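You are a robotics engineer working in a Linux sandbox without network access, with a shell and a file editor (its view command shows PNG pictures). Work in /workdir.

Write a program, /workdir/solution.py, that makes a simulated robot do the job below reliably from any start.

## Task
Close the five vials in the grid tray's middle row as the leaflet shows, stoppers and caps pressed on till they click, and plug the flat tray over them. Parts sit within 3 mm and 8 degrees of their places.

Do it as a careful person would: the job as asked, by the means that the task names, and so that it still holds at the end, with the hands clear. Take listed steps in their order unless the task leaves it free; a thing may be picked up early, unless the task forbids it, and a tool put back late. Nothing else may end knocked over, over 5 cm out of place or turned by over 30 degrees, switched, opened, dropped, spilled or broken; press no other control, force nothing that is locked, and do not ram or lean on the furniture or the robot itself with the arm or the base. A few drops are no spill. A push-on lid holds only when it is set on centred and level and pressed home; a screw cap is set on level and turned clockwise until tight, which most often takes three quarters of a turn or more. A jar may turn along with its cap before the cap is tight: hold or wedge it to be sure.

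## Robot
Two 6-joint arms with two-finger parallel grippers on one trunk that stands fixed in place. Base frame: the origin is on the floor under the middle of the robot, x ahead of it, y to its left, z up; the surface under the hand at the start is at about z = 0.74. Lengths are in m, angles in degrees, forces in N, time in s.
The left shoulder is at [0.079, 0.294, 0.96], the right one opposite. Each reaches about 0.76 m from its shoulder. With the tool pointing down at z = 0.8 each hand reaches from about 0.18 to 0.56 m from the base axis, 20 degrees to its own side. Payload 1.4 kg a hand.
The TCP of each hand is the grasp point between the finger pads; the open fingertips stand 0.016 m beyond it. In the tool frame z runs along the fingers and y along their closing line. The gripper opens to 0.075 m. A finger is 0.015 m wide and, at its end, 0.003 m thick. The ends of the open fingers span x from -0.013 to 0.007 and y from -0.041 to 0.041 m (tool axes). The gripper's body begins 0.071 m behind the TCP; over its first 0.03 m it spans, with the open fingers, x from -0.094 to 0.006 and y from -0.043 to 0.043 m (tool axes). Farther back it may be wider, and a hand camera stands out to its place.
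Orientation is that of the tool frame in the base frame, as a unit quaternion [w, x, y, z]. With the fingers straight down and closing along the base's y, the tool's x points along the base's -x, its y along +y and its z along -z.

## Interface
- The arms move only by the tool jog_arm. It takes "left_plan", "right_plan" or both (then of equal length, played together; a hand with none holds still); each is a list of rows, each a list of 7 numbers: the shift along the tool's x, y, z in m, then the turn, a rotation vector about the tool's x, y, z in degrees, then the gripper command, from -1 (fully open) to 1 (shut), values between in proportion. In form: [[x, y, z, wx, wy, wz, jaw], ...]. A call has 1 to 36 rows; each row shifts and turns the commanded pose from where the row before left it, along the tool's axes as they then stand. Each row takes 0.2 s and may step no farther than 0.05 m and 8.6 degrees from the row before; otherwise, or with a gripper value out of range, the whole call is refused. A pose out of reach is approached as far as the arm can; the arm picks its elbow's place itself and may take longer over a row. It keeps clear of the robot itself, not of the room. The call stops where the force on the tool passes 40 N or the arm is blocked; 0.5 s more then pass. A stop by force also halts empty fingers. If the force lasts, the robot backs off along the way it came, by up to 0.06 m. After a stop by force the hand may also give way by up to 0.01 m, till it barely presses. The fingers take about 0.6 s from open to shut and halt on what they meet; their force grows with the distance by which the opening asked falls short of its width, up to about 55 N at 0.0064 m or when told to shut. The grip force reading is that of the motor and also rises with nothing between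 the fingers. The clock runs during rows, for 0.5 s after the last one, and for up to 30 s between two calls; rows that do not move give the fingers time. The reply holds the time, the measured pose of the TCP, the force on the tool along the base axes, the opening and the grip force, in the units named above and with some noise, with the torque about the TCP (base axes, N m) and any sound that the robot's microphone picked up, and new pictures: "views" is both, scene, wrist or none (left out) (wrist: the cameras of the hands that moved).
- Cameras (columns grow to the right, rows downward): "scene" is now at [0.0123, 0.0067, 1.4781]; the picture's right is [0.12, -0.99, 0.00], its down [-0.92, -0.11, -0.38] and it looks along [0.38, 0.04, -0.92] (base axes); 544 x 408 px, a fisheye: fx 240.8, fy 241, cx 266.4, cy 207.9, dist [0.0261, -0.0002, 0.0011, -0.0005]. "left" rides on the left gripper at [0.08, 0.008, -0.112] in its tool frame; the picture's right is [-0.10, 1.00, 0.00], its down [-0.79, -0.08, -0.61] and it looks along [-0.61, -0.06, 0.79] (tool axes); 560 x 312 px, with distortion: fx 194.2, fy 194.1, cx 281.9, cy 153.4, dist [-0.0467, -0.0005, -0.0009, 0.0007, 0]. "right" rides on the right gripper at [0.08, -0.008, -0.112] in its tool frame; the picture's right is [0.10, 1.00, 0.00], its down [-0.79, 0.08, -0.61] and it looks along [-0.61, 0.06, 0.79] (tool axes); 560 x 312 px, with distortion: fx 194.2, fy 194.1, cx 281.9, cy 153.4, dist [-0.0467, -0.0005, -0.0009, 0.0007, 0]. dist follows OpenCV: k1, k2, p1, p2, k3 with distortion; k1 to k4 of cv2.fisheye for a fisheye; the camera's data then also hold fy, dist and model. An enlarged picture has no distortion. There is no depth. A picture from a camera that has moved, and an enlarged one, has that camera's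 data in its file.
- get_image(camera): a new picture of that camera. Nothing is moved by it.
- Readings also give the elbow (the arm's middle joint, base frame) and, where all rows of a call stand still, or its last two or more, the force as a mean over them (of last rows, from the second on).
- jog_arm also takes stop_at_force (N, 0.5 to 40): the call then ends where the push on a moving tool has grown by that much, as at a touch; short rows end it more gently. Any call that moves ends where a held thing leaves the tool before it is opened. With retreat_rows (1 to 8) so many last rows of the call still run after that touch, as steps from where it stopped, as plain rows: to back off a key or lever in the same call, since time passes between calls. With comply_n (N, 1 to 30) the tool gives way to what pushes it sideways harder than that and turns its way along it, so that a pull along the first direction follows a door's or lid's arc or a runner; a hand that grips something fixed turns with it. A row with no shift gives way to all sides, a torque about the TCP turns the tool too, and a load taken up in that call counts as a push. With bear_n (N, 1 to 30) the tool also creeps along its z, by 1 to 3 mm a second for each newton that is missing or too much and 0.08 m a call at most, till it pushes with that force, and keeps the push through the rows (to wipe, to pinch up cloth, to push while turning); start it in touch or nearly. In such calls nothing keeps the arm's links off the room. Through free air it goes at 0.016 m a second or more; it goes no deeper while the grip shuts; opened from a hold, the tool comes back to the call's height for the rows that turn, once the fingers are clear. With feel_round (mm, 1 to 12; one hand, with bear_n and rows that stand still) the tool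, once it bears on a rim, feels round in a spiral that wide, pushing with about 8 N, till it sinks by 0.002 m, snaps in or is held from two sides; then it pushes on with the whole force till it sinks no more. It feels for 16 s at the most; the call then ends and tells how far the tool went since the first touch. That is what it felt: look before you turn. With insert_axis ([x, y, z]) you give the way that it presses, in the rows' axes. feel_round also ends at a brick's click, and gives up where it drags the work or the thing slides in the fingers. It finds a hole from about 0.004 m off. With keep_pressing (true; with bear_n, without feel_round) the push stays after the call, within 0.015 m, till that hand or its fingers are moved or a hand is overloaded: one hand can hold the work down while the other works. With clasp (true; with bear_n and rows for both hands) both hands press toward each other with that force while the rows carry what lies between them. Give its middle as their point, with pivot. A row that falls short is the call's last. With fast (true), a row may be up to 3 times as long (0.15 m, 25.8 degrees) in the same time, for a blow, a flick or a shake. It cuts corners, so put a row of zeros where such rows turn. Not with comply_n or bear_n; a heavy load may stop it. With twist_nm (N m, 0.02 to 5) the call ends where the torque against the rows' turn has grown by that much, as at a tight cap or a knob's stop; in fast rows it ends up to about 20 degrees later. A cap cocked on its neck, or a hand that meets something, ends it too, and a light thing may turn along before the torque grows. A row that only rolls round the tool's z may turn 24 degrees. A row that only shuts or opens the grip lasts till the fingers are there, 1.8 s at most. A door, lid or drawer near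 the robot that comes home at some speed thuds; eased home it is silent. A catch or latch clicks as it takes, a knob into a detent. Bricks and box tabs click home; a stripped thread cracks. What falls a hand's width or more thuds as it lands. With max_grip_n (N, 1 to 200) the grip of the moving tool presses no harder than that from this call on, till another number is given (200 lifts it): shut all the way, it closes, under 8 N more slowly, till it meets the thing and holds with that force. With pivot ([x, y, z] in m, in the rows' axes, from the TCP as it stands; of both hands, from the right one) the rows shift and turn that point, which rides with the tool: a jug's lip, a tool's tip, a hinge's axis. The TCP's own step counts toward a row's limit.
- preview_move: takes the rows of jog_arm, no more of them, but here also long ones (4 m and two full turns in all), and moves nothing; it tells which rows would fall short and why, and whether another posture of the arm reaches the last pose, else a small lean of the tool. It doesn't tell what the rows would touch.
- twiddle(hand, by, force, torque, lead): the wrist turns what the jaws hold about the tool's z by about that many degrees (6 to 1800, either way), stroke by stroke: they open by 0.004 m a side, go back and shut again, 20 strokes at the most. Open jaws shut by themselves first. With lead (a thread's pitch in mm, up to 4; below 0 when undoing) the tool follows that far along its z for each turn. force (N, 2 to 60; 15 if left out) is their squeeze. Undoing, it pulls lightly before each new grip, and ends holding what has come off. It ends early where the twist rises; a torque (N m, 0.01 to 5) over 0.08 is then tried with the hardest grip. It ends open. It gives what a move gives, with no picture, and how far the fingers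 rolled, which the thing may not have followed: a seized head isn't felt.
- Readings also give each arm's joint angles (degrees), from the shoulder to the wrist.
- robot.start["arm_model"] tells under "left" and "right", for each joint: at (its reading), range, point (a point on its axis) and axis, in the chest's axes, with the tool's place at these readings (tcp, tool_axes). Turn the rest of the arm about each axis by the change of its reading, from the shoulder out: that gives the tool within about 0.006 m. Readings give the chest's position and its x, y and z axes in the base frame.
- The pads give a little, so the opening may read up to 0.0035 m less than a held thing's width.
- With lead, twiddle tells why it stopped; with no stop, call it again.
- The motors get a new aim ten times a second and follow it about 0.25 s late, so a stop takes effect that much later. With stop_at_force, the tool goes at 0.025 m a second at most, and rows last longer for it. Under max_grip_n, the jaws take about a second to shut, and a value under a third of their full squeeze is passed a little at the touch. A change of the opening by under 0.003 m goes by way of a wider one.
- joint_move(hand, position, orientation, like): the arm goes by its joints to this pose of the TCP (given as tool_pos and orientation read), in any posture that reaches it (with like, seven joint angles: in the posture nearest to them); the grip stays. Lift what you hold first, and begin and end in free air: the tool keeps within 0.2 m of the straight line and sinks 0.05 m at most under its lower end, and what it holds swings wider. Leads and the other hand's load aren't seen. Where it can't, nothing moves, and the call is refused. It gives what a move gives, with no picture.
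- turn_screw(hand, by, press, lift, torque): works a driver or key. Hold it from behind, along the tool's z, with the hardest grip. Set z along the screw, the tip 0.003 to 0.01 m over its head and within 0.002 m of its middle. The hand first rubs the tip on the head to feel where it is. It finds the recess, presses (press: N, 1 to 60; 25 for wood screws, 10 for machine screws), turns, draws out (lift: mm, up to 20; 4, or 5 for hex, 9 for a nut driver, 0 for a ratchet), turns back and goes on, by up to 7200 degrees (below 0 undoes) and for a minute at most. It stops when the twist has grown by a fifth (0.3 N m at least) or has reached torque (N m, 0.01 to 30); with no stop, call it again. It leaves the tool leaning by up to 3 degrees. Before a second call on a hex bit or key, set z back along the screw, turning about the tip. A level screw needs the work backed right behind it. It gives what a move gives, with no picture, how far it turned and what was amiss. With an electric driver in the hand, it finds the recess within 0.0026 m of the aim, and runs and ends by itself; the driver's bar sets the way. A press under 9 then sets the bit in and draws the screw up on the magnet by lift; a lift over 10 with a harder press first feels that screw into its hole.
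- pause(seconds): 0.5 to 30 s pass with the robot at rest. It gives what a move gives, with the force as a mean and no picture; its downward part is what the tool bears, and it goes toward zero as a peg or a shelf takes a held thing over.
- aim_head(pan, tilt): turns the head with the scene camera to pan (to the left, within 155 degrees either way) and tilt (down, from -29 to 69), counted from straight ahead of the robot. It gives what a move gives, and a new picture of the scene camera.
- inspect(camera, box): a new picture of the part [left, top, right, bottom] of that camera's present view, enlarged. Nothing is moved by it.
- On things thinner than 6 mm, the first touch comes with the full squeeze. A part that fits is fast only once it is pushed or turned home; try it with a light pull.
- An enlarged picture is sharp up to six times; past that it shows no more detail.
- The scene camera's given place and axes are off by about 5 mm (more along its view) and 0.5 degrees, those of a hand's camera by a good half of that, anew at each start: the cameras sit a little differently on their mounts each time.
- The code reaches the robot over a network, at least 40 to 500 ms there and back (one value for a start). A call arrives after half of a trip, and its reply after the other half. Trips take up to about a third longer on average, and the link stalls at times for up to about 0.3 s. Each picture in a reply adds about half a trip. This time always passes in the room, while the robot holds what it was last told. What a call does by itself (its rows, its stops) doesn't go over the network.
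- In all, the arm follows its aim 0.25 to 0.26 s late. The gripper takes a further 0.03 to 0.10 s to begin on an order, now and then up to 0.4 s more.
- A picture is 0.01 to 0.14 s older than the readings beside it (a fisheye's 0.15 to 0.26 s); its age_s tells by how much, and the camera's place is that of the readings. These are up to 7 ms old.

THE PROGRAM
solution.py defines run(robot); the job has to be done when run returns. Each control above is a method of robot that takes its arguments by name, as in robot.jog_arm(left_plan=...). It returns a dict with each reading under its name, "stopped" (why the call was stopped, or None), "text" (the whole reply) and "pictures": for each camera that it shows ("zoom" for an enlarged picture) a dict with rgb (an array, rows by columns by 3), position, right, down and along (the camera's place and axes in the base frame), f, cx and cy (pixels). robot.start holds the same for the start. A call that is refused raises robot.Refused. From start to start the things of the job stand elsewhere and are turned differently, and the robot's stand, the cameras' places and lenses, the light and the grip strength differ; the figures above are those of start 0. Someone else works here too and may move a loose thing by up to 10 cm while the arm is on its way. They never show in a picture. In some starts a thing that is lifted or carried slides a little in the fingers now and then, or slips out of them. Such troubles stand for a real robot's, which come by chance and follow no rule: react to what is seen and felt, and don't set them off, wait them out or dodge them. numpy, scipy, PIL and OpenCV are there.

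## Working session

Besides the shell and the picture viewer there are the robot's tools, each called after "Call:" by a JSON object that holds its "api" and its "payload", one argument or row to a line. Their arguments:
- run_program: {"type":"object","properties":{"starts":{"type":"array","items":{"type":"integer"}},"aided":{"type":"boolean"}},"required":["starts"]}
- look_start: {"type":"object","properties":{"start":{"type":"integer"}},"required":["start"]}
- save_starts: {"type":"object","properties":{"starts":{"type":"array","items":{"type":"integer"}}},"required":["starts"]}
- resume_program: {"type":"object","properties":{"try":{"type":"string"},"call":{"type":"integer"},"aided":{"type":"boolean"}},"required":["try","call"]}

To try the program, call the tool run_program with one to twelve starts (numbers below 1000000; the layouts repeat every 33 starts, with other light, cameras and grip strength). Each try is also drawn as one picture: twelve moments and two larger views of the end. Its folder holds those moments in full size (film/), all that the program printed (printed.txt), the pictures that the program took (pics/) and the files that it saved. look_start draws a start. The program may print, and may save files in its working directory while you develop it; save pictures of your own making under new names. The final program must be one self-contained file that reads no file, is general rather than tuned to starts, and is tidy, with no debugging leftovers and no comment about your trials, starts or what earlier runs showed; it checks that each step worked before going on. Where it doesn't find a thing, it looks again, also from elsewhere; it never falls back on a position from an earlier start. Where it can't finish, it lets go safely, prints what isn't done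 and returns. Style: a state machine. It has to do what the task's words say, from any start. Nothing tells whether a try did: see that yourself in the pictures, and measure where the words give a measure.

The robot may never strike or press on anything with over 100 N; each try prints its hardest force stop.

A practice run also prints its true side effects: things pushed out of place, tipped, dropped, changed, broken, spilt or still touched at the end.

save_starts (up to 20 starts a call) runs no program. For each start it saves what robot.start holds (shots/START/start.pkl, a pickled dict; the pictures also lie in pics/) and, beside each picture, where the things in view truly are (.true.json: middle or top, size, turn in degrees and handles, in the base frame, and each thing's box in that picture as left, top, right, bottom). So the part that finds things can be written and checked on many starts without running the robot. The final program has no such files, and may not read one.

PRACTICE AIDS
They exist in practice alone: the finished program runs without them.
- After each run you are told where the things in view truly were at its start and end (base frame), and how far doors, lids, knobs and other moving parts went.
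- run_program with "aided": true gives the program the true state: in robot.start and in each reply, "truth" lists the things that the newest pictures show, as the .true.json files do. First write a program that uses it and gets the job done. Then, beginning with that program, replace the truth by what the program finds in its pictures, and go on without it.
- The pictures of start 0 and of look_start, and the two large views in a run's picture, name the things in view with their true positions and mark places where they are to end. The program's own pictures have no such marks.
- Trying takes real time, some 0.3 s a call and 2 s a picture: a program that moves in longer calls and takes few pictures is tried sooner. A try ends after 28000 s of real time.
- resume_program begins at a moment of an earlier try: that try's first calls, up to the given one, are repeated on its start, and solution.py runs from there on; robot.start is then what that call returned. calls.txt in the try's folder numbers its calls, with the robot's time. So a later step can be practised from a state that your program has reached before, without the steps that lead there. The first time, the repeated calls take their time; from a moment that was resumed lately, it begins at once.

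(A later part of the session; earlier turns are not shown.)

Call:
{"api": "run_program", "payload": {
  "starts": [0,1,3,5,7,10,14,16],
  "aided": true
}}

```text
start 0: the program crashed; ended at 0 s after 0 calls; force stops 0; side effects: none; picture: runs/017_start0/film.png
truly, at the start (base frame, m): long white grid tray middle [0.512, -0.025, 0.754], turned -92.0 degrees; powder vial middle [0.706, 0.33, 0.764], turned 165.0 degrees; powder vial middle [0.412, 0.044, 0.764], turned -95.0 degrees; powder vial middle [0.386, 0.253, 0.764], turned -173.0 degrees; powder vial middle [0.324, 0.004, 0.764], turned -20.0 degrees; powder vial middle [0.268, 0.114, 0.764], turned -79.0 degrees; flat white cover tray middle [0.611, -0.365, 0.774], turned 180.0 degrees; long grey stopper middle [0.409, -0.005, 0.746], turned -143.0 degrees; blue vial cap middle [0.427, -0.218, 0.747], turned 166.0 degrees; long grey stopper middle [0.692, 0.267, 0.746], turned 32.0 degrees; blue vial cap middle [0.444, 0.161, 0.747], turned -4.0 degrees; long grey stopper middle [0.428, 0.284, 0.746], turned 117.0 degrees; blue vial cap middle [0.376, -0.26, 0.747], turned 17.0 degrees; long grey stopper middle [0.553, 0.189, 0.746], turned -125.0 degrees; blue vial cap middle [0.381, -0.072, 0.747], turned -97.0 degrees; long grey stopper middle [0.332, 0.126, 0.746], turned -82.0 degrees
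truly, at the end (base frame, m): long white grid tray middle [0.512, -0.025, 0.754], turned -92.0 degrees; powder vial middle [0.706, 0.33, 0.764], turned 165.0 degrees; powder vial middle [0.412, 0.044, 0.764], turned -95.0 degrees; powder vial middle [0.386, 0.253, 0.764], turned -173.0 degrees; powder vial middle [0.324, 0.004, 0.764], turned -20.0 degrees; powder vial middle [0.268, 0.114, 0.764], turned -79.0 degrees; flat white cover tray middle [0.611, -0.365, 0.774], turned 180.0 degrees; long grey stopper middle [0.409, -0.005, 0.746], turned -143.0 degrees; blue vial cap middle [0.427, -0.218, 0.747], turned 166.0 degrees; long grey stopper middle [0.692, 0.267, 0.746], turned 32.0 degrees; blue vial cap middle [0.444, 0.161, 0.747], turned -4.0 degrees; long grey stopper middle [0.428, 0.284, 0.746], turned 117.0 degrees; blue vial cap middle [0.376, -0.26, 0.747], turned 17.0 degrees; long grey stopper middle [0.553, 0.189, 0.746], turned -125.0 degrees; blue vial cap middle [0.381, -0.072, 0.747], turned -97.0 degrees; long grey stopper middle [0.332, 0.126, 0.746], turned -82.0 degrees
#0 t=0 SURVEY vial [0 0 0 0 0]
Traceback (most recent call last):
  File "solution.py", line 1563, in run
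    _J[0].run(st); print(' '*3000+'\nEND',_J[0].stacks,_J[0].covered)
    ~~~~~~~~~^^^^
  File "solution.py", line 1309, in run
    state = getattr(self, state.name.lower())()
  File "solution.py", line 1516, in g
    if name in ('survey','choose','pick','fit','recover','carry','set_down'): _save(self,f'job_{_R[0].n}_{name}.pkl')
                                                                              ~~~~~^^^^^^^^^^^^^^^^^^^^^^^^^^^^^^^^^^
  File "solution.py", line 1542, in _save
    class P(pickle.Pickler):
            ^^^^^^
NameError: name 'pickle' is not defined. Did you forget to import 'pickle'?

start 1: the program crashed; ended at 0 s after 0 calls; force stops 0; side effects: none; picture: runs/017_start1/film.png
truly, at the start (base frame, m): long white grid tray middle [0.569, -0.024, 0.754], turned -90.0 degrees; powder vial middle [0.621, 0.235, 0.764], turned -11.0 degrees; powder vial middle [0.395, 0.147, 0.764], turned -109.0 degrees; powder vial middle [0.654, 0.302, 0.764], turned 175.0 degrees; powder vial middle [0.421, -0.058, 0.764], turned 81.0 degrees; powder vial middle [0.438, 0.307, 0.764], turned 167.0 degrees; flat white cover tray middle [0.637, -0.34, 0.767], turned -166.0 degrees; long grey stopper middle [0.458, 0.005, 0.746], turned 61.0 degrees; blue vial cap middle [0.45, -0.128, 0.747], turned 97.0 degrees; long grey stopper middle [0.47, 0.182, 0.746], turned -37.0 degrees; blue vial cap middle [0.707, -0.219, 0.747], turned 100.0 degrees; long grey stopper middle [0.369, 0.013, 0.746], turned 157.0 degrees; blue vial cap middle [0.443, 0.056, 0.747], turned -70.0 degrees; long grey stopper middle [0.475, -0.065, 0.746], turned -121.0 degrees; blue vial cap middle [0.439, -0.176, 0.747], turned -164.0 degrees; long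 grey stopper middle [0.577, 0.166, 0.746], turned -154.0 degrees
truly, at the end (base frame, m): long white grid tray middle [0.569, -0.024, 0.754], turned -90.0 degrees; powder vial middle [0.621, 0.235, 0.764], turned -11.0 degrees; powder vial middle [0.395, 0.147, 0.764], turned -109.0 degrees; powder vial middle [0.654, 0.302, 0.764], turned 175.0 degrees; powder vial middle [0.421, -0.058, 0.764], turned 81.0 degrees; powder vial middle [0.438, 0.307, 0.764], turned 167.0 degrees; flat white cover tray middle [0.637, -0.34, 0.767], turned -166.0 degrees; long grey stopper middle [0.458, 0.005, 0.746], turned 61.0 degrees; blue vial cap middle [0.45, -0.128, 0.747], turned 97.0 degrees; long grey stopper middle [0.47, 0.182, 0.746], turned -37.0 degrees; blue vial cap middle [0.707, -0.219, 0.747], turned 100.0 degrees; long grey stopper middle [0.369, 0.013, 0.746], turned 157.0 degrees; blue vial cap middle [0.443, 0.056, 0.747], turned -70.0 degrees; long grey stopper middle [0.475, -0.065, 0.746], turned -121.0 degrees; blue vial cap middle [0.439, -0.176, 0.747], turned -164.0 degrees; long grey stopper middle [0.577, 0.166, 0.746], turned -154.0 degrees
#0 t=0 SURVEY vial [0 0 0 0 0]
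Traceback (most recent call last):
  File "solution.py", line 1563, in run
    _J[0].run(st); print(' '*3000+'\nEND',_J[0].stacks,_J[0].covered)
    ~~~~~~~~~^^^^
  File "solution.py", line 1309, in run
    state = getattr(self, state.name.lower())()
  File "solution.py", line 1516, in g
    if name in ('survey','choose','pick','fit','recover','carry','set_down'): _save(self,f'job_{_R[0].n}_{name}.pkl')
                                                                              ~~~~~^^^^^^^^^^^^^^^^^^^^^^^^^^^^^^^^^^
  File "solution.py", line 1542, in _save
    class P(pickle.Pickler):
            ^^^^^^
NameError: name 'pickle' is not defined. Did you forget to import 'pickle'?

start 3: the program crashed; ended at 0 s after 0 calls; force stops 0; side effects: none; picture: runs/017_start3/film.png
truly, at the start (base frame, m): long white grid tray middle [0.596, 0.073, 0.754], turned -89.0 degrees; powder vial middle [0.459, 0.278, 0.764], turned 170.0 degrees; powder vial middle [0.382, 0.282, 0.764], turned 166.0 degrees; powder vial middle [0.357, 0.362, 0.764], turned -101.0 degrees; powder vial middle [0.395, 0.219, 0.764], turned -22.0 degrees; powder vial middle [0.416, 0.164, 0.764], turned -98.0 degrees; flat white cover tray middle [0.655, -0.204, 0.779], turned -130.0 degrees; long grey stopper middle [0.511, 0.354, 0.746], turned -132.0 degrees; blue vial cap middle [0.372, -0.166, 0.747], turned 119.0 degrees; long grey stopper middle [0.655, 0.264, 0.746], turned 69.0 degrees; blue vial cap middle [0.419, -0.079, 0.747], turned -61.0 degrees; long grey stopper middle [0.458, 0.03, 0.746], turned -51.0 degrees; blue vial cap middle [0.387, 0.099, 0.747], turned -133.0 degrees; long grey stopper middle [0.502, 0.205, 0.746], turned -3.0 degrees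; blue vial cap middle [0.36, -0.035, 0.747], turned -59.0 degrees; long grey stopper middle [0.541, 0.277, 0.746], turned 154.0 degrees
truly, at the end (base frame, m): long white grid tray middle [0.596, 0.073, 0.754], turned -89.0 degrees; powder vial middle [0.459, 0.278, 0.764], turned 170.0 degrees; powder vial middle [0.382, 0.282, 0.764], turned 166.0 degrees; powder vial middle [0.357, 0.362, 0.764], turned -101.0 degrees; powder vial middle [0.395, 0.219, 0.764], turned -22.0 degrees; powder vial middle [0.416, 0.164, 0.764], turned -98.0 degrees; flat white cover tray middle [0.655, -0.204, 0.779], turned -130.0 degrees; long grey stopper middle [0.511, 0.354, 0.746], turned -132.0 degrees; blue vial cap middle [0.372, -0.166, 0.747], turned 119.0 degrees; long grey stopper middle [0.655, 0.264, 0.746], turned 69.0 degrees; blue vial cap middle [0.419, -0.079, 0.747], turned -61.0 degrees; long grey stopper middle [0.458, 0.03, 0.746], turned -51.0 degrees; blue vial cap middle [0.387, 0.099, 0.747], turned -133.0 degrees; long grey stopper middle [0.502, 0.205, 0.746], turned -3.0 degrees; blue vial cap middle [0.36, -0.035, 0.747], turned -59.0 degrees; long grey stopper middle [0.541, 0.277, 0.746], turned 154.0 degrees
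#0 t=0 SURVEY vial [0 0 0 0 0]
Traceback (most recent call last):
  File "solution.py", line 1563, in run
    _J[0].run(st); print(' '*3000+'\nEND',_J[0].stacks,_J[0].covered)
    ~~~~~~~~~^^^^
  File "solution.py", line 1309, in run
    state = getattr(self, state.name.lower())()
  File "solution.py", line 1516, in g
    if name in ('survey','choose','pick','fit','recover','carry','set_down'): _save(self,f'job_{_R[0].n}_{name}.pkl')
                                                                              ~~~~~^^^^^^^^^^^^^^^^^^^^^^^^^^^^^^^^^^
  File "solution.py", line 1542, in _save
    class P(pickle.Pickler):
            ^^^^^^
NameError: name 'pickle' is not defined. Did you forget to import 'pickle'?

start 5: the program crashed; ended at 0 s after 0 calls; force stops 0; side effects: none; picture: runs/017_start5/film.png
truly, at the start (base frame, m): long white grid tray middle [0.478, 0.063, 0.754], turned -91.0 degrees; powder vial middle [0.293, 0.208, 0.764], turned -134.0 degrees; powder vial middle [0.252, 0.338, 0.764], turned -179.0 degrees; powder vial middle [0.285, 0.05, 0.764], turned -20.0 degrees; powder vial middle [0.357, 0.131, 0.764], turned -52.0 degrees; powder vial middle [0.363, 0.071, 0.764], turned -102.0 degrees; flat white cover tray middle [0.49, -0.225, 0.779], turned 0.0 degrees; long grey stopper middle [0.466, 0.233, 0.746], turned -77.0 degrees; blue vial cap middle [0.3, -0.1, 0.747], turned 117.0 degrees; long grey stopper middle [0.512, 0.263, 0.746], turned -75.0 degrees; blue vial cap middle [0.244, -0.289, 0.747], turned 95.0 degrees; long grey stopper middle [0.242, 0.223, 0.746], turned 114.0 degrees; blue vial cap middle [0.252, 0.121, 0.747], turned 128.0 degrees; long grey stopper middle [0.428, 0.231, 0.746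], turned -179.0 degrees; blue vial cap middle [0.281, -0.003, 0.747], turned -154.0 degrees; long grey stopper middle [0.359, 0.317, 0.746], turned -73.0 degrees
truly, at the end (base frame, m): long white grid tray middle [0.478, 0.063, 0.754], turned -91.0 degrees; powder vial middle [0.293, 0.208, 0.764], turned -134.0 degrees; powder vial middle [0.252, 0.338, 0.764], turned -179.0 degrees; powder vial middle [0.285, 0.05, 0.764], turned -20.0 degrees; powder vial middle [0.357, 0.131, 0.764], turned -52.0 degrees; powder vial middle [0.363, 0.071, 0.764], turned -102.0 degrees; flat white cover tray middle [0.49, -0.225, 0.779], turned 0.0 degrees; long grey stopper middle [0.466, 0.233, 0.746], turned -77.0 degrees; blue vial cap middle [0.3, -0.1, 0.747], turned 117.0 degrees; long grey stopper middle [0.512, 0.263, 0.746], turned -75.0 degrees; blue vial cap middle [0.244, -0.289, 0.747], turned 95.0 degrees; long grey stopper middle [0.242, 0.223, 0.746], turned 114.0 degrees; blue vial cap middle [0.252, 0.121, 0.747], turned 128.0 degrees; long grey stopper middle [0.428, 0.231, 0.746], turned -179.0 degrees; blue vial cap middle [0.281, -0.003, 0.747], turned -154.0 degrees; long grey stopper middle [0.359, 0.317, 0.746], turned -73.0 degrees
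#0 t=0 SURVEY vial [0 0 0 0 0]
Traceback (most recent call last):
  File "solution.py", line 1563, in run
    _J[0].run(st); print(' '*3000+'\nEND',_J[0].stacks,_J[0].covered)
    ~~~~~~~~~^^^^
  File "solution.py", line 1309, in run
    state = getattr(self, state.name.lower())()
  File "solution.py", line 1516, in g
    if name in ('survey','choose','pick','fit','recover','carry','set_down'): _save(self,f'job_{_R[0].n}_{name}.pkl')
                                                                              ~~~~~^^^^^^^^^^^^^^^^^^^^^^^^^^^^^^^^^^
  File "solution.py", line 1542, in _save
    class P(pickle.Pickler):
            ^^^^^^
NameError: name 'pickle' is not defined. Did you forget to import 'pickle'?

start 7: the program crashed; ended at 0 s after 0 calls; force stops 0; side effects: none; picture: runs/017_start7/film.png
truly, at the start (base frame, m): long white grid tray middle [0.534, 0.081, 0.754], turned -93.0 degrees; powder vial middle [0.405, -0.026, 0.764], turned -21.0 degrees; powder vial middle [0.334, 0.331, 0.764], turned 2.0 degrees; powder vial middle [0.352, 0.193, 0.764], turned -71.0 degrees; powder vial middle [0.366, 0.259, 0.764], turned -57.0 degrees; powder vial middle [0.43, 0.2, 0.764], turned -47.0 degrees; flat white cover tray middle [0.55, -0.261, 0.774], turned -178.0 degrees; long grey stopper middle [0.298, 0.236, 0.746], turned -125.0 degrees; blue vial cap middle [0.311, -0.037, 0.747], turned -39.0 degrees; long grey stopper middle [0.372, 0.374, 0.746], turned 9.0 degrees; blue vial cap middle [0.279, 0.039, 0.747], turned 114.0 degrees; long grey stopper middle [0.442, 0.3, 0.746], turned -108.0 degrees; blue vial cap middle [0.303, -0.134, 0.747], turned 72.0 degrees; long grey stopper middle [0.29, 0.323, 0.746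], turned -158.0 degrees; blue vial cap middle [0.295, 0.171, 0.747], turned 139.0 degrees; long grey stopper middle [0.585, 0.36, 0.746], turned -132.0 degrees
truly, at the end (base frame, m): long white grid tray middle [0.534, 0.081, 0.754], turned -93.0 degrees; powder vial middle [0.405, -0.026, 0.764], turned -21.0 degrees; powder vial middle [0.334, 0.331, 0.764], turned 2.0 degrees; powder vial middle [0.352, 0.193, 0.764], turned -71.0 degrees; powder vial middle [0.366, 0.259, 0.764], turned -57.0 degrees; powder vial middle [0.43, 0.2, 0.764], turned -47.0 degrees; flat white cover tray middle [0.55, -0.261, 0.774], turned -178.0 degrees; long grey stopper middle [0.298, 0.236, 0.746], turned -125.0 degrees; blue vial cap middle [0.311, -0.037, 0.747], turned -39.0 degrees; long grey stopper middle [0.372, 0.374, 0.746], turned 9.0 degrees; blue vial cap middle [0.279, 0.039, 0.747], turned 114.0 degrees; long grey stopper middle [0.442, 0.3, 0.746], turned -108.0 degrees; blue vial cap middle [0.303, -0.134, 0.747], turned 72.0 degrees; long grey stopper middle [0.29, 0.323, 0.746], turned -158.0 degrees; blue vial cap middle [0.295, 0.171, 0.747], turned 139.0 degrees; long grey stopper middle [0.585, 0.36, 0.746], turned -132.0 degrees
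#0 t=0 SURVEY vial [0 0 0 0 0]
Traceback (most recent call last):
  File "solution.py", line 1563, in run
    _J[0].run(st); print(' '*3000+'\nEND',_J[0].stacks,_J[0].covered)
    ~~~~~~~~~^^^^
  File "solution.py", line 1309, in run
    state = getattr(self, state.name.lower())()
  File "solution.py", line 1516, in g
    if name in ('survey','choose','pick','fit','recover','carry','set_down'): _save(self,f'job_{_R[0].n}_{name}.pkl')
                                                                              ~~~~~^^^^^^^^^^^^^^^^^^^^^^^^^^^^^^^^^^
  File "solution.py", line 1542, in _save
    class P(pickle.Pickler):
            ^^^^^^
NameError: name 'pickle' is not defined. Did you forget to import 'pickle'?

start 10: the program crashed; ended at 0 s after 0 calls; force stops 0; side effects: none; picture: runs/017_start10/film.png
truly, at the start (base frame, m): long white grid tray middle [0.64, -0.067, 0.754], turned -86.0 degrees; powder vial middle [0.654, 0.267, 0.764], turned 101.0 degrees; powder vial middle [0.663, 0.141, 0.764], turned 0.0 degrees; powder vial middle [0.437, -0.034, 0.764], turned 47.0 degrees; powder vial middle [0.413, 0.172, 0.764], turned 160.0 degrees; powder vial middle [0.456, -0.121, 0.764], turned -117.0 degrees; flat white cover tray middle [0.562, -0.35, 0.78], turned -14.0 degrees; long grey stopper middle [0.559, 0.211, 0.746], turned -129.0 degrees; blue vial cap middle [0.487, -0.218, 0.747], turned 77.0 degrees; long grey stopper middle [0.443, 0.049, 0.746], turned -146.0 degrees; blue vial cap middle [0.422, -0.457, 0.747], turned 67.0 degrees; long grey stopper middle [0.53, -0.175, 0.746], turned 90.0 degrees; blue vial cap middle [0.567, -0.248, 0.747], turned 72.0 degrees; long grey stopper middle [0.471, 0.14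, 0.746], turned 165.0 degrees; blue vial cap middle [0.526, 0.011, 0.747], turned -84.0 degrees; long grey stopper middle [0.514, 0.054, 0.746], turned -158.0 degrees
truly, at the end (base frame, m): long white grid tray middle [0.64, -0.067, 0.754], turned -86.0 degrees; powder vial middle [0.654, 0.267, 0.764], turned 101.0 degrees; powder vial middle [0.663, 0.141, 0.764], turned 0.0 degrees; powder vial middle [0.437, -0.034, 0.764], turned 47.0 degrees; powder vial middle [0.413, 0.172, 0.764], turned 160.0 degrees; powder vial middle [0.456, -0.121, 0.764], turned -117.0 degrees; flat white cover tray middle [0.562, -0.35, 0.78], turned -14.0 degrees; long grey stopper middle [0.559, 0.211, 0.746], turned -129.0 degrees; blue vial cap middle [0.487, -0.218, 0.747], turned 77.0 degrees; long grey stopper middle [0.443, 0.049, 0.746], turned -146.0 degrees; blue vial cap middle [0.422, -0.457, 0.747], turned 67.0 degrees; long grey stopper middle [0.53, -0.175, 0.746], turned 90.0 degrees; blue vial cap middle [0.567, -0.248, 0.747], turned 72.0 degrees; long grey stopper middle [0.471, 0.14, 0.746], turned 165.0 degrees; blue vial cap middle [0.526, 0.011, 0.747], turned -84.0 degrees; long grey stopper middle [0.514, 0.054, 0.746], turned -158.0 degrees
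#0 t=0 SURVEY vial [0 0 0 0 0]
Traceback (most recent call last):
  File "solution.py", line 1563, in run
    _J[0].run(st); print(' '*3000+'\nEND',_J[0].stacks,_J[0].covered)
    ~~~~~~~~~^^^^
  File "solution.py", line 1309, in run
    state = getattr(self, state.name.lower())()
  File "solution.py", line 1516, in g
    if name in ('survey','choose','pick','fit','recover','carry','set_down'): _save(self,f'job_{_R[0].n}_{name}.pkl')
                                                                              ~~~~~^^^^^^^^^^^^^^^^^^^^^^^^^^^^^^^^^^
  File "solution.py", line 1542, in _save
    class P(pickle.Pickler):
            ^^^^^^
NameError: name 'pickle' is not defined. Did you forget to import 'pickle'?

start 14: the program crashed; ended at 0 s after 0 calls; force stops 0; side effects: none; picture: runs/017_start14/film.png
truly, at the start (base frame, m): long white grid tray middle [0.593, -0.019, 0.754], turned -90.0 degrees; powder vial middle [0.43, 0.316, 0.764], turned 0.0 degrees; powder vial middle [0.583, 0.166, 0.764], turned 123.0 degrees; powder vial middle [0.342, 0.111, 0.764], turned 12.0 degrees; powder vial middle [0.436, 0.258, 0.764], turned 170.0 degrees; powder vial middle [0.373, -0.036, 0.764], turned 126.0 degrees; flat white cover tray middle [0.499, -0.271, 0.779], turned 5.0 degrees; long grey stopper middle [0.401, 0.098, 0.746], turned -106.0 degrees; blue vial cap middle [0.446, -0.008, 0.747], turned 145.0 degrees; long grey stopper middle [0.468, -0.154, 0.746], turned 4.0 degrees; blue vial cap middle [0.322, 0.04, 0.747], turned 51.0 degrees; long grey stopper middle [0.497, 0.036, 0.746], turned 49.0 degrees; blue vial cap middle [0.613, -0.366, 0.747], turned -129.0 degrees; long grey stopper middle [0.529, 0.234,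 0.746], turned 127.0 degrees; blue vial cap middle [0.662, -0.192, 0.747], turned -11.0 degrees; long grey stopper middle [0.436, -0.079, 0.746], turned 4.0 degrees
truly, at the end (base frame, m): long white grid tray middle [0.593, -0.019, 0.754], turned -90.0 degrees; powder vial middle [0.43, 0.316, 0.764], turned 0.0 degrees; powder vial middle [0.583, 0.166, 0.764], turned 123.0 degrees; powder vial middle [0.342, 0.111, 0.764], turned 12.0 degrees; powder vial middle [0.436, 0.258, 0.764], turned 170.0 degrees; powder vial middle [0.373, -0.036, 0.764], turned 126.0 degrees; flat white cover tray middle [0.499, -0.271, 0.779], turned 5.0 degrees; long grey stopper middle [0.401, 0.098, 0.746], turned -106.0 degrees; blue vial cap middle [0.446, -0.008, 0.747], turned 145.0 degrees; long grey stopper middle [0.468, -0.154, 0.746], turned 4.0 degrees; blue vial cap middle [0.322, 0.04, 0.747], turned 51.0 degrees; long grey stopper middle [0.497, 0.036, 0.746], turned 49.0 degrees; blue vial cap middle [0.613, -0.366, 0.747], turned -129.0 degrees; long grey stopper middle [0.529, 0.234, 0.746], turned 127.0 degrees; blue vial cap middle [0.662, -0.192, 0.747], turned -11.0 degrees; long grey stopper middle [0.436, -0.079, 0.746], turned 4.0 degrees
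#0 t=0 SURVEY vial [0 0 0 0 0]
Traceback (most recent call last):
  File "solution.py", line 1563, in run
    _J[0].run(st); print(' '*3000+'\nEND',_J[0].stacks,_J[0].covered)
    ~~~~~~~~~^^^^
  File "solution.py", line 1309, in run
    state = getattr(self, state.name.lower())()
  File "solution.py", line 1516, in g
    if name in ('survey','choose','pick','fit','recover','carry','set_down'): _save(self,f'job_{_R[0].n}_{name}.pkl')
                                                                              ~~~~~^^^^^^^^^^^^^^^^^^^^^^^^^^^^^^^^^^
  File "solution.py", line 1542, in _save
    class P(pickle.Pickler):
            ^^^^^^
NameError: name 'pickle' is not defined. Did you forget to import 'pickle'?

start 16: the program crashed; ended at 0 s after 0 calls; force stops 0; side effects: none; picture: runs/017_start16/film.png
truly, at the start (base frame, m): long white grid tray middle [0.638, 0.008, 0.754], turned -84.0 degrees; powder vial middle [0.527, 0.244, 0.764], turned 41.0 degrees; powder vial middle [0.475, 0.182, 0.764], turned 165.0 degrees; powder vial middle [0.638, 0.183, 0.764], turned 146.0 degrees; powder vial middle [0.489, -0.03, 0.764], turned -87.0 degrees; powder vial middle [0.404, 0.225, 0.764], turned 26.0 degrees; flat white cover tray middle [0.685, -0.206, 0.767], turned 170.0 degrees; long grey stopper middle [0.465, 0.279, 0.746], turned -119.0 degrees; blue vial cap middle [0.527, 0.017, 0.747], turned 87.0 degrees; blue vial cap middle [0.417, -0.27, 0.747], turned 109.0 degrees; blue vial cap middle [0.394, -0.083, 0.747], turned -169.0 degrees; long grey stopper middle [0.435, -0.041, 0.746], turned 93.0 degrees; blue vial cap middle [0.473, 0.12, 0.747], turned -156.0 degrees; long grey stopper middle [0.429, -0.135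, 0.746], turned -88.0 degrees; blue vial cap middle [0.387, 0.117, 0.747], turned 160.0 degrees
truly, at the end (base frame, m): long white grid tray middle [0.638, 0.008, 0.754], turned -84.0 degrees; powder vial middle [0.527, 0.244, 0.764], turned 41.0 degrees; powder vial middle [0.475, 0.182, 0.764], turned 165.0 degrees; powder vial middle [0.638, 0.183, 0.764], turned 146.0 degrees; powder vial middle [0.489, -0.03, 0.764], turned -87.0 degrees; powder vial middle [0.404, 0.225, 0.764], turned 26.0 degrees; flat white cover tray middle [0.685, -0.206, 0.767], turned 170.0 degrees; long grey stopper middle [0.465, 0.279, 0.746], turned -119.0 degrees; blue vial cap middle [0.527, 0.017, 0.747], turned 87.0 degrees; blue vial cap middle [0.417, -0.27, 0.747], turned 109.0 degrees; blue vial cap middle [0.394, -0.083, 0.747], turned -169.0 degrees; long grey stopper middle [0.435, -0.041, 0.746], turned 93.0 degrees; blue vial cap middle [0.473, 0.12, 0.747], turned -156.0 degrees; long grey stopper middle [0.429, -0.135, 0.746], turned -88.0 degrees; blue vial cap middle [0.387, 0.117, 0.747], turned 160.0 degrees
#0 t=0 SURVEY vial [0 0 0 0 0]
Traceback (most recent call last):
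  File "solution.py", line 1563, in run
    _J[0].run(st); print(' '*3000+'\nEND',_J[0].stacks,_J[0].covered)
    ~~~~~~~~~^^^^
  File "solution.py", line 1309, in run
    state = getattr(self, state.name.lower())()
  File "solution.py", line 1516, in g
    if name in ('survey','choose','pick','fit','recover','carry','set_down'): _save(self,f'job_{_R[0].n}_{name}.pkl')
                                                                              ~~~~~^^^^^^^^^^^^^^^^^^^^^^^^^^^^^^^^^^
  File "solution.py", line 1542, in _save
    class P(pickle.Pickler):
            ^^^^^^
NameError: name 'pickle' is not defined. Did you forget to import 'pickle'?
```

```bash
cd /workdir && ls -la src dev && wc -l src/* && cat dev/build.sh dev/exp_head.py dev/trace.py
```

```text
dev:
total 272
drwxr-xr-x 4 agent agent   4096 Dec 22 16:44 .
drwxr-xr-x 9 agent agent   4096 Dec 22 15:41 ..
drwxr-xr-x 2 agent agent   4096 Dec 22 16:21 __pycache__
-rw-r--r-- 1 agent agent   6404 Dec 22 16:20 base.py
-rwxr-xr-x 1 agent agent    151 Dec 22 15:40 build.sh
-rw-r--r-- 1 agent agent 113215 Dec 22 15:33 cal.pkl
-rw-r--r-- 1 agent agent   1685 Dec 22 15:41 e1.py
-rw-r--r-- 1 agent agent    306 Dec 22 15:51 e2.py
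-rw-r--r-- 1 agent agent   1581 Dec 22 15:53 e3.py
-rw-r--r-- 1 agent agent    669 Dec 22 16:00 e4.py
-rw-r--r-- 1 agent agent   4908 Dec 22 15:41 e_common.py
-rw-r--r-- 1 agent agent    658 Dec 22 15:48 e_res.py
-rw-r--r-- 1 agent agent    327 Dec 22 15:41 ed.py
-rw-r--r-- 1 agent agent   1292 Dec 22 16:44 env.py
-rw-r--r-- 1 agent agent    130 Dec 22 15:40 exp_head.py
-rw-r--r-- 1 agent agent    926 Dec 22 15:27 mont.py
-rw-r--r-- 1 agent agent   8975 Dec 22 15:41 old_arm.py
-rw-r--r-- 1 agent agent    966 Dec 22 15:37 plot.py
-rw-r--r-- 1 agent agent    984 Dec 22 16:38 show.py
drwxr-xr-x 2 agent agent   4096 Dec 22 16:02 src_old
-rw-r--r-- 1 agent agent   1877 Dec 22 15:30 t1.py
-rw-r--r-- 1 agent agent   1151 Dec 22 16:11 t10.py
-rw-r--r-- 1 agent agent   2010 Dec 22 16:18 t11.py
-rw-r--r-- 1 agent agent    656 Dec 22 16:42 t12.py
-rw-r--r-- 1 agent agent    812 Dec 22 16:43 t13.py
-rw-r--r-- 1 agent agent    693 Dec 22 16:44 t14.py
-rw-r--r-- 1 agent agent   1291 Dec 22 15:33 t2.py
-rw-r--r-- 1 agent agent   1707 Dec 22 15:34 t3.py
-rw-r--r-- 1 agent agent    783 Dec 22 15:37 t4.py
-rw-r--r-- 1 agent agent   2223 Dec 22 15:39 t5.py
-rw-r--r-- 1 agent agent   1190 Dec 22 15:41 t6.py
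-rw-r--r-- 1 agent agent   3474 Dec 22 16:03 t7.py
-rw-r--r-- 1 agent agent   1595 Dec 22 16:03 t8.py
-rw-r--r-- 1 agent agent    978 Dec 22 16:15 t9.py
-rw-r--r-- 1 agent agent   4219 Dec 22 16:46 trace.py
-rw-r--r-- 1 agent agent   2962 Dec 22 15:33 trayfit.py

src:
total 96
drwxr-xr-x 2 agent agent  4096 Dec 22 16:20 .
drwxr-xr-x 9 agent agent  4096 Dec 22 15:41 ..
-rw-r--r-- 1 agent agent 16143 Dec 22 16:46 10_geometry.py
-rw-r--r-- 1 agent agent  5747 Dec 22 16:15 20_models.py
-rw-r--r-- 1 agent agent  4365 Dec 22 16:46 25_kinds.py
-rw-r--r-- 1 agent agent 12501 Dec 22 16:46 27_survey.py
-rw-r--r-- 1 agent agent 10154 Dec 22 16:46 30_arm.py
-rw-r--r-- 1 agent agent 10083 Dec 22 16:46 40_planning.py
-rw-r--r-- 1 agent agent  3188 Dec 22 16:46 50_handling.py
-rw-r--r-- 1 agent agent  9002 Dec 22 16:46 60_job.py
  394 src/10_geometry.py
  121 src/20_models.py
   86 src/25_kinds.py
  228 src/27_survey.py
  209 src/30_arm.py
  181 src/40_planning.py
   66 src/50_handling.py
  208 src/60_job.py
 1493 total
#!/bin/bash
cd /workdir; cat src/*.py > solution.py
if [ -n "$1" ]; then cat dev/exp_head.py "$@" >> solution.py; fi
python3 -m py_compile solution.py


import sys; sys.path.insert(0,'/workdir/dev')
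from base import Rec
np.set_printoptions(suppress=True,precision=1,linewidth=200)
import time as _t
_J=[None]; _R=[None]
def _truth(name,near):
    r=_R[0].last_truth or []
    c=[t for t in r if t['name'].endswith(name)]
    return min(c,key=lambda t:norm(np.array(t['centre'])-near),default=None)
_me=match_edges
def match_edges(view,image,outline,guess,*a,**k):
    m=_me(view,image,outline,guess,*a,**k)
    if view.tool is not None and sys._getframe(1).f_code.co_name!='find_tray':
        d=guess.step_to(m.pose); print(f'    #{_R[0].n} see',sys._getframe(2).f_code.co_name,sys._getframe(1).f_code.co_name,d[:3]*1e3,d[3:]/DEG,'tilt %.1f'%(m.pose.tilt/DEG),round(m.share,2),m.count)
        _R[0].note('match',dict(n=_R[0].n,cam=(view.pose.p,view.pose.R),tool=(view.tool.p,view.tool.R),guess=(guess.p,guess.R),pose=(m.pose.p,m.pose.R),share=m.share,who=sys._getframe(2).f_code.co_name,fn=sys._getframe(1).f_code.co_name,kind=_J[0].kind.name,pts=m.pose(outline(m.pose.inverse(view.pose.p))[0]),clear=np.packbits(view.clear),opening=_J[0].arm.opening))
    return m
def _wrap(name):
    f=getattr(Job,name)
    def g(self,*a,**k):
        print(f'#{_R[0].n} t={max(x.reply["t"] for x in self.arms):.0f} {name.upper()} {self.kind.name} {self.stacks}',flush=True)
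        if name in ('survey','choose','pick','fit','recover','carry','set_down'): _save(self,f'job_{_R[0].n}_{name}.pkl')
        r=f(self,*a,**k)
        if name=='choose' and self.plan.arm:
            p=self.plan; print('   plan',p.arm.side,'seat',p.seat,'cost %.1f'%p.cost,'part',p.part.p*1e3,'tilt %.0f'%(p.part.tilt/DEG),'slant %.0f'%(180-p.grip.poses.tilt/DEG),p.grip.poses.p*1e3,(p.arm.model.solve(p.part@p.grip.poses)/DEG).round(),(p.arm.model.solve(p.target@p.grip.poses)/DEG).round())
        if name=='survey': print('   seen',[len(self.scene.loose(k)) for k in (*SMALL_PARTS,COVERS)],'tray',self.scene.tray.p*1e3,'%.1f'%(bearing(self.scene.tray.R[:,0])/DEG))
        if name=='calibrate': print('   errors',self.arm.model.errors[:11]/DEG,self.arm.model.errors[17:20]*1e3,'mount',(self.arm.mount.p-self.arm.given_mount.p)*1e3)
        return r
    setattr(Job,name,g)
for _s in State:
    if _s is not State.DONE: _wrap(_s.name.lower())
_learn=Arm.learn
def _l(self,p,q):
    before=norm(q.p-p.p); m=_learn(self,p,q); print('   learn %.1f'%(before*1e3),m*1e3); return m
Arm.learn=_l
_lower=lower
def lower(arm,point,target,*a,**k):
    n=arm.drive; out=[]; R0=arm.pose; F=spun(Z,bearing(target-arm.pose(arm.mount.p))).R
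    def nn(legs,*a,**k):
        tag='W' if len(legs)>1 else 'P' if norm(arm.aim.step_to(legs[0][0])[3:])>1e-6 else ''
        n(legs,*a,**k); d=(arm.pose(point)-target)@F*1e3; out.append(tag+'(%.1f %.1f %.1f|%.0f%s)'%(*d,arm.force[2],' '+arm.reply['heard'] if 'heard' in arm.reply else ''))
    arm.drive=nn
    try: return _lower(arm,point,target,*a,**k)
    finally: del arm.drive; print('    lower',*out,'turn %.1f'%(norm(R0.step_to(arm.pose)[3:])/DEG),'w %.1f'%(arm.opening*1e3))
_SING={n:v for n,v in list(globals().items()) if isinstance(v,(Kind,Shape))}
def _save(job,path):
    import gzip
    class P(pickle.Pickler):
        def persistent_id(s,o):
            if o is _R[0]: return 'robot'
            if isinstance(o,TableMap): return ('map',{k:(v.astype('uint8') if k=='rgb' else v) for k,v in o.__dict__.items() if k in ('size','focal','centre','model','dist','pose','top','tool')})
            if isinstance(o,(Kind,Shape)): return next((n for n,v in _SING.items() if v is o),None)
            if isinstance(o,type) and globals().get(o.__name__) is o: return o.__name__
    with gzip.open(path,'wb',1) as f: P(f).dump(job)
def _load(path):
    import gzip
    class U(pickle.Unpickler):
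        def persistent_load(s,i):
            if isinstance(i,tuple): m=TableMap.__new__(TableMap); m.__dict__.update(i[1]); return m
            return _R[0] if i=='robot' else globals()[i]
    with gzip.open(path,'rb') as f: return U(f).load()
def setup(job): return State.SURVEY
RESUME=None
def run(robot):
    _R[0]=robot=Rec(robot)
    if RESUME:
        import glob; run_,n,name=RESUME; _J[0]=_load(f'/workdir/runs/{run_}/job_{n}_{name}.pkl'); setup(_J[0]); st=State[name.upper()]
    else: _J[0]=Job(robot); st=setup(_J[0])
    _J[0].run(st); print(' '*3000+'\nEND',_J[0].stacks,_J[0].covered)
```

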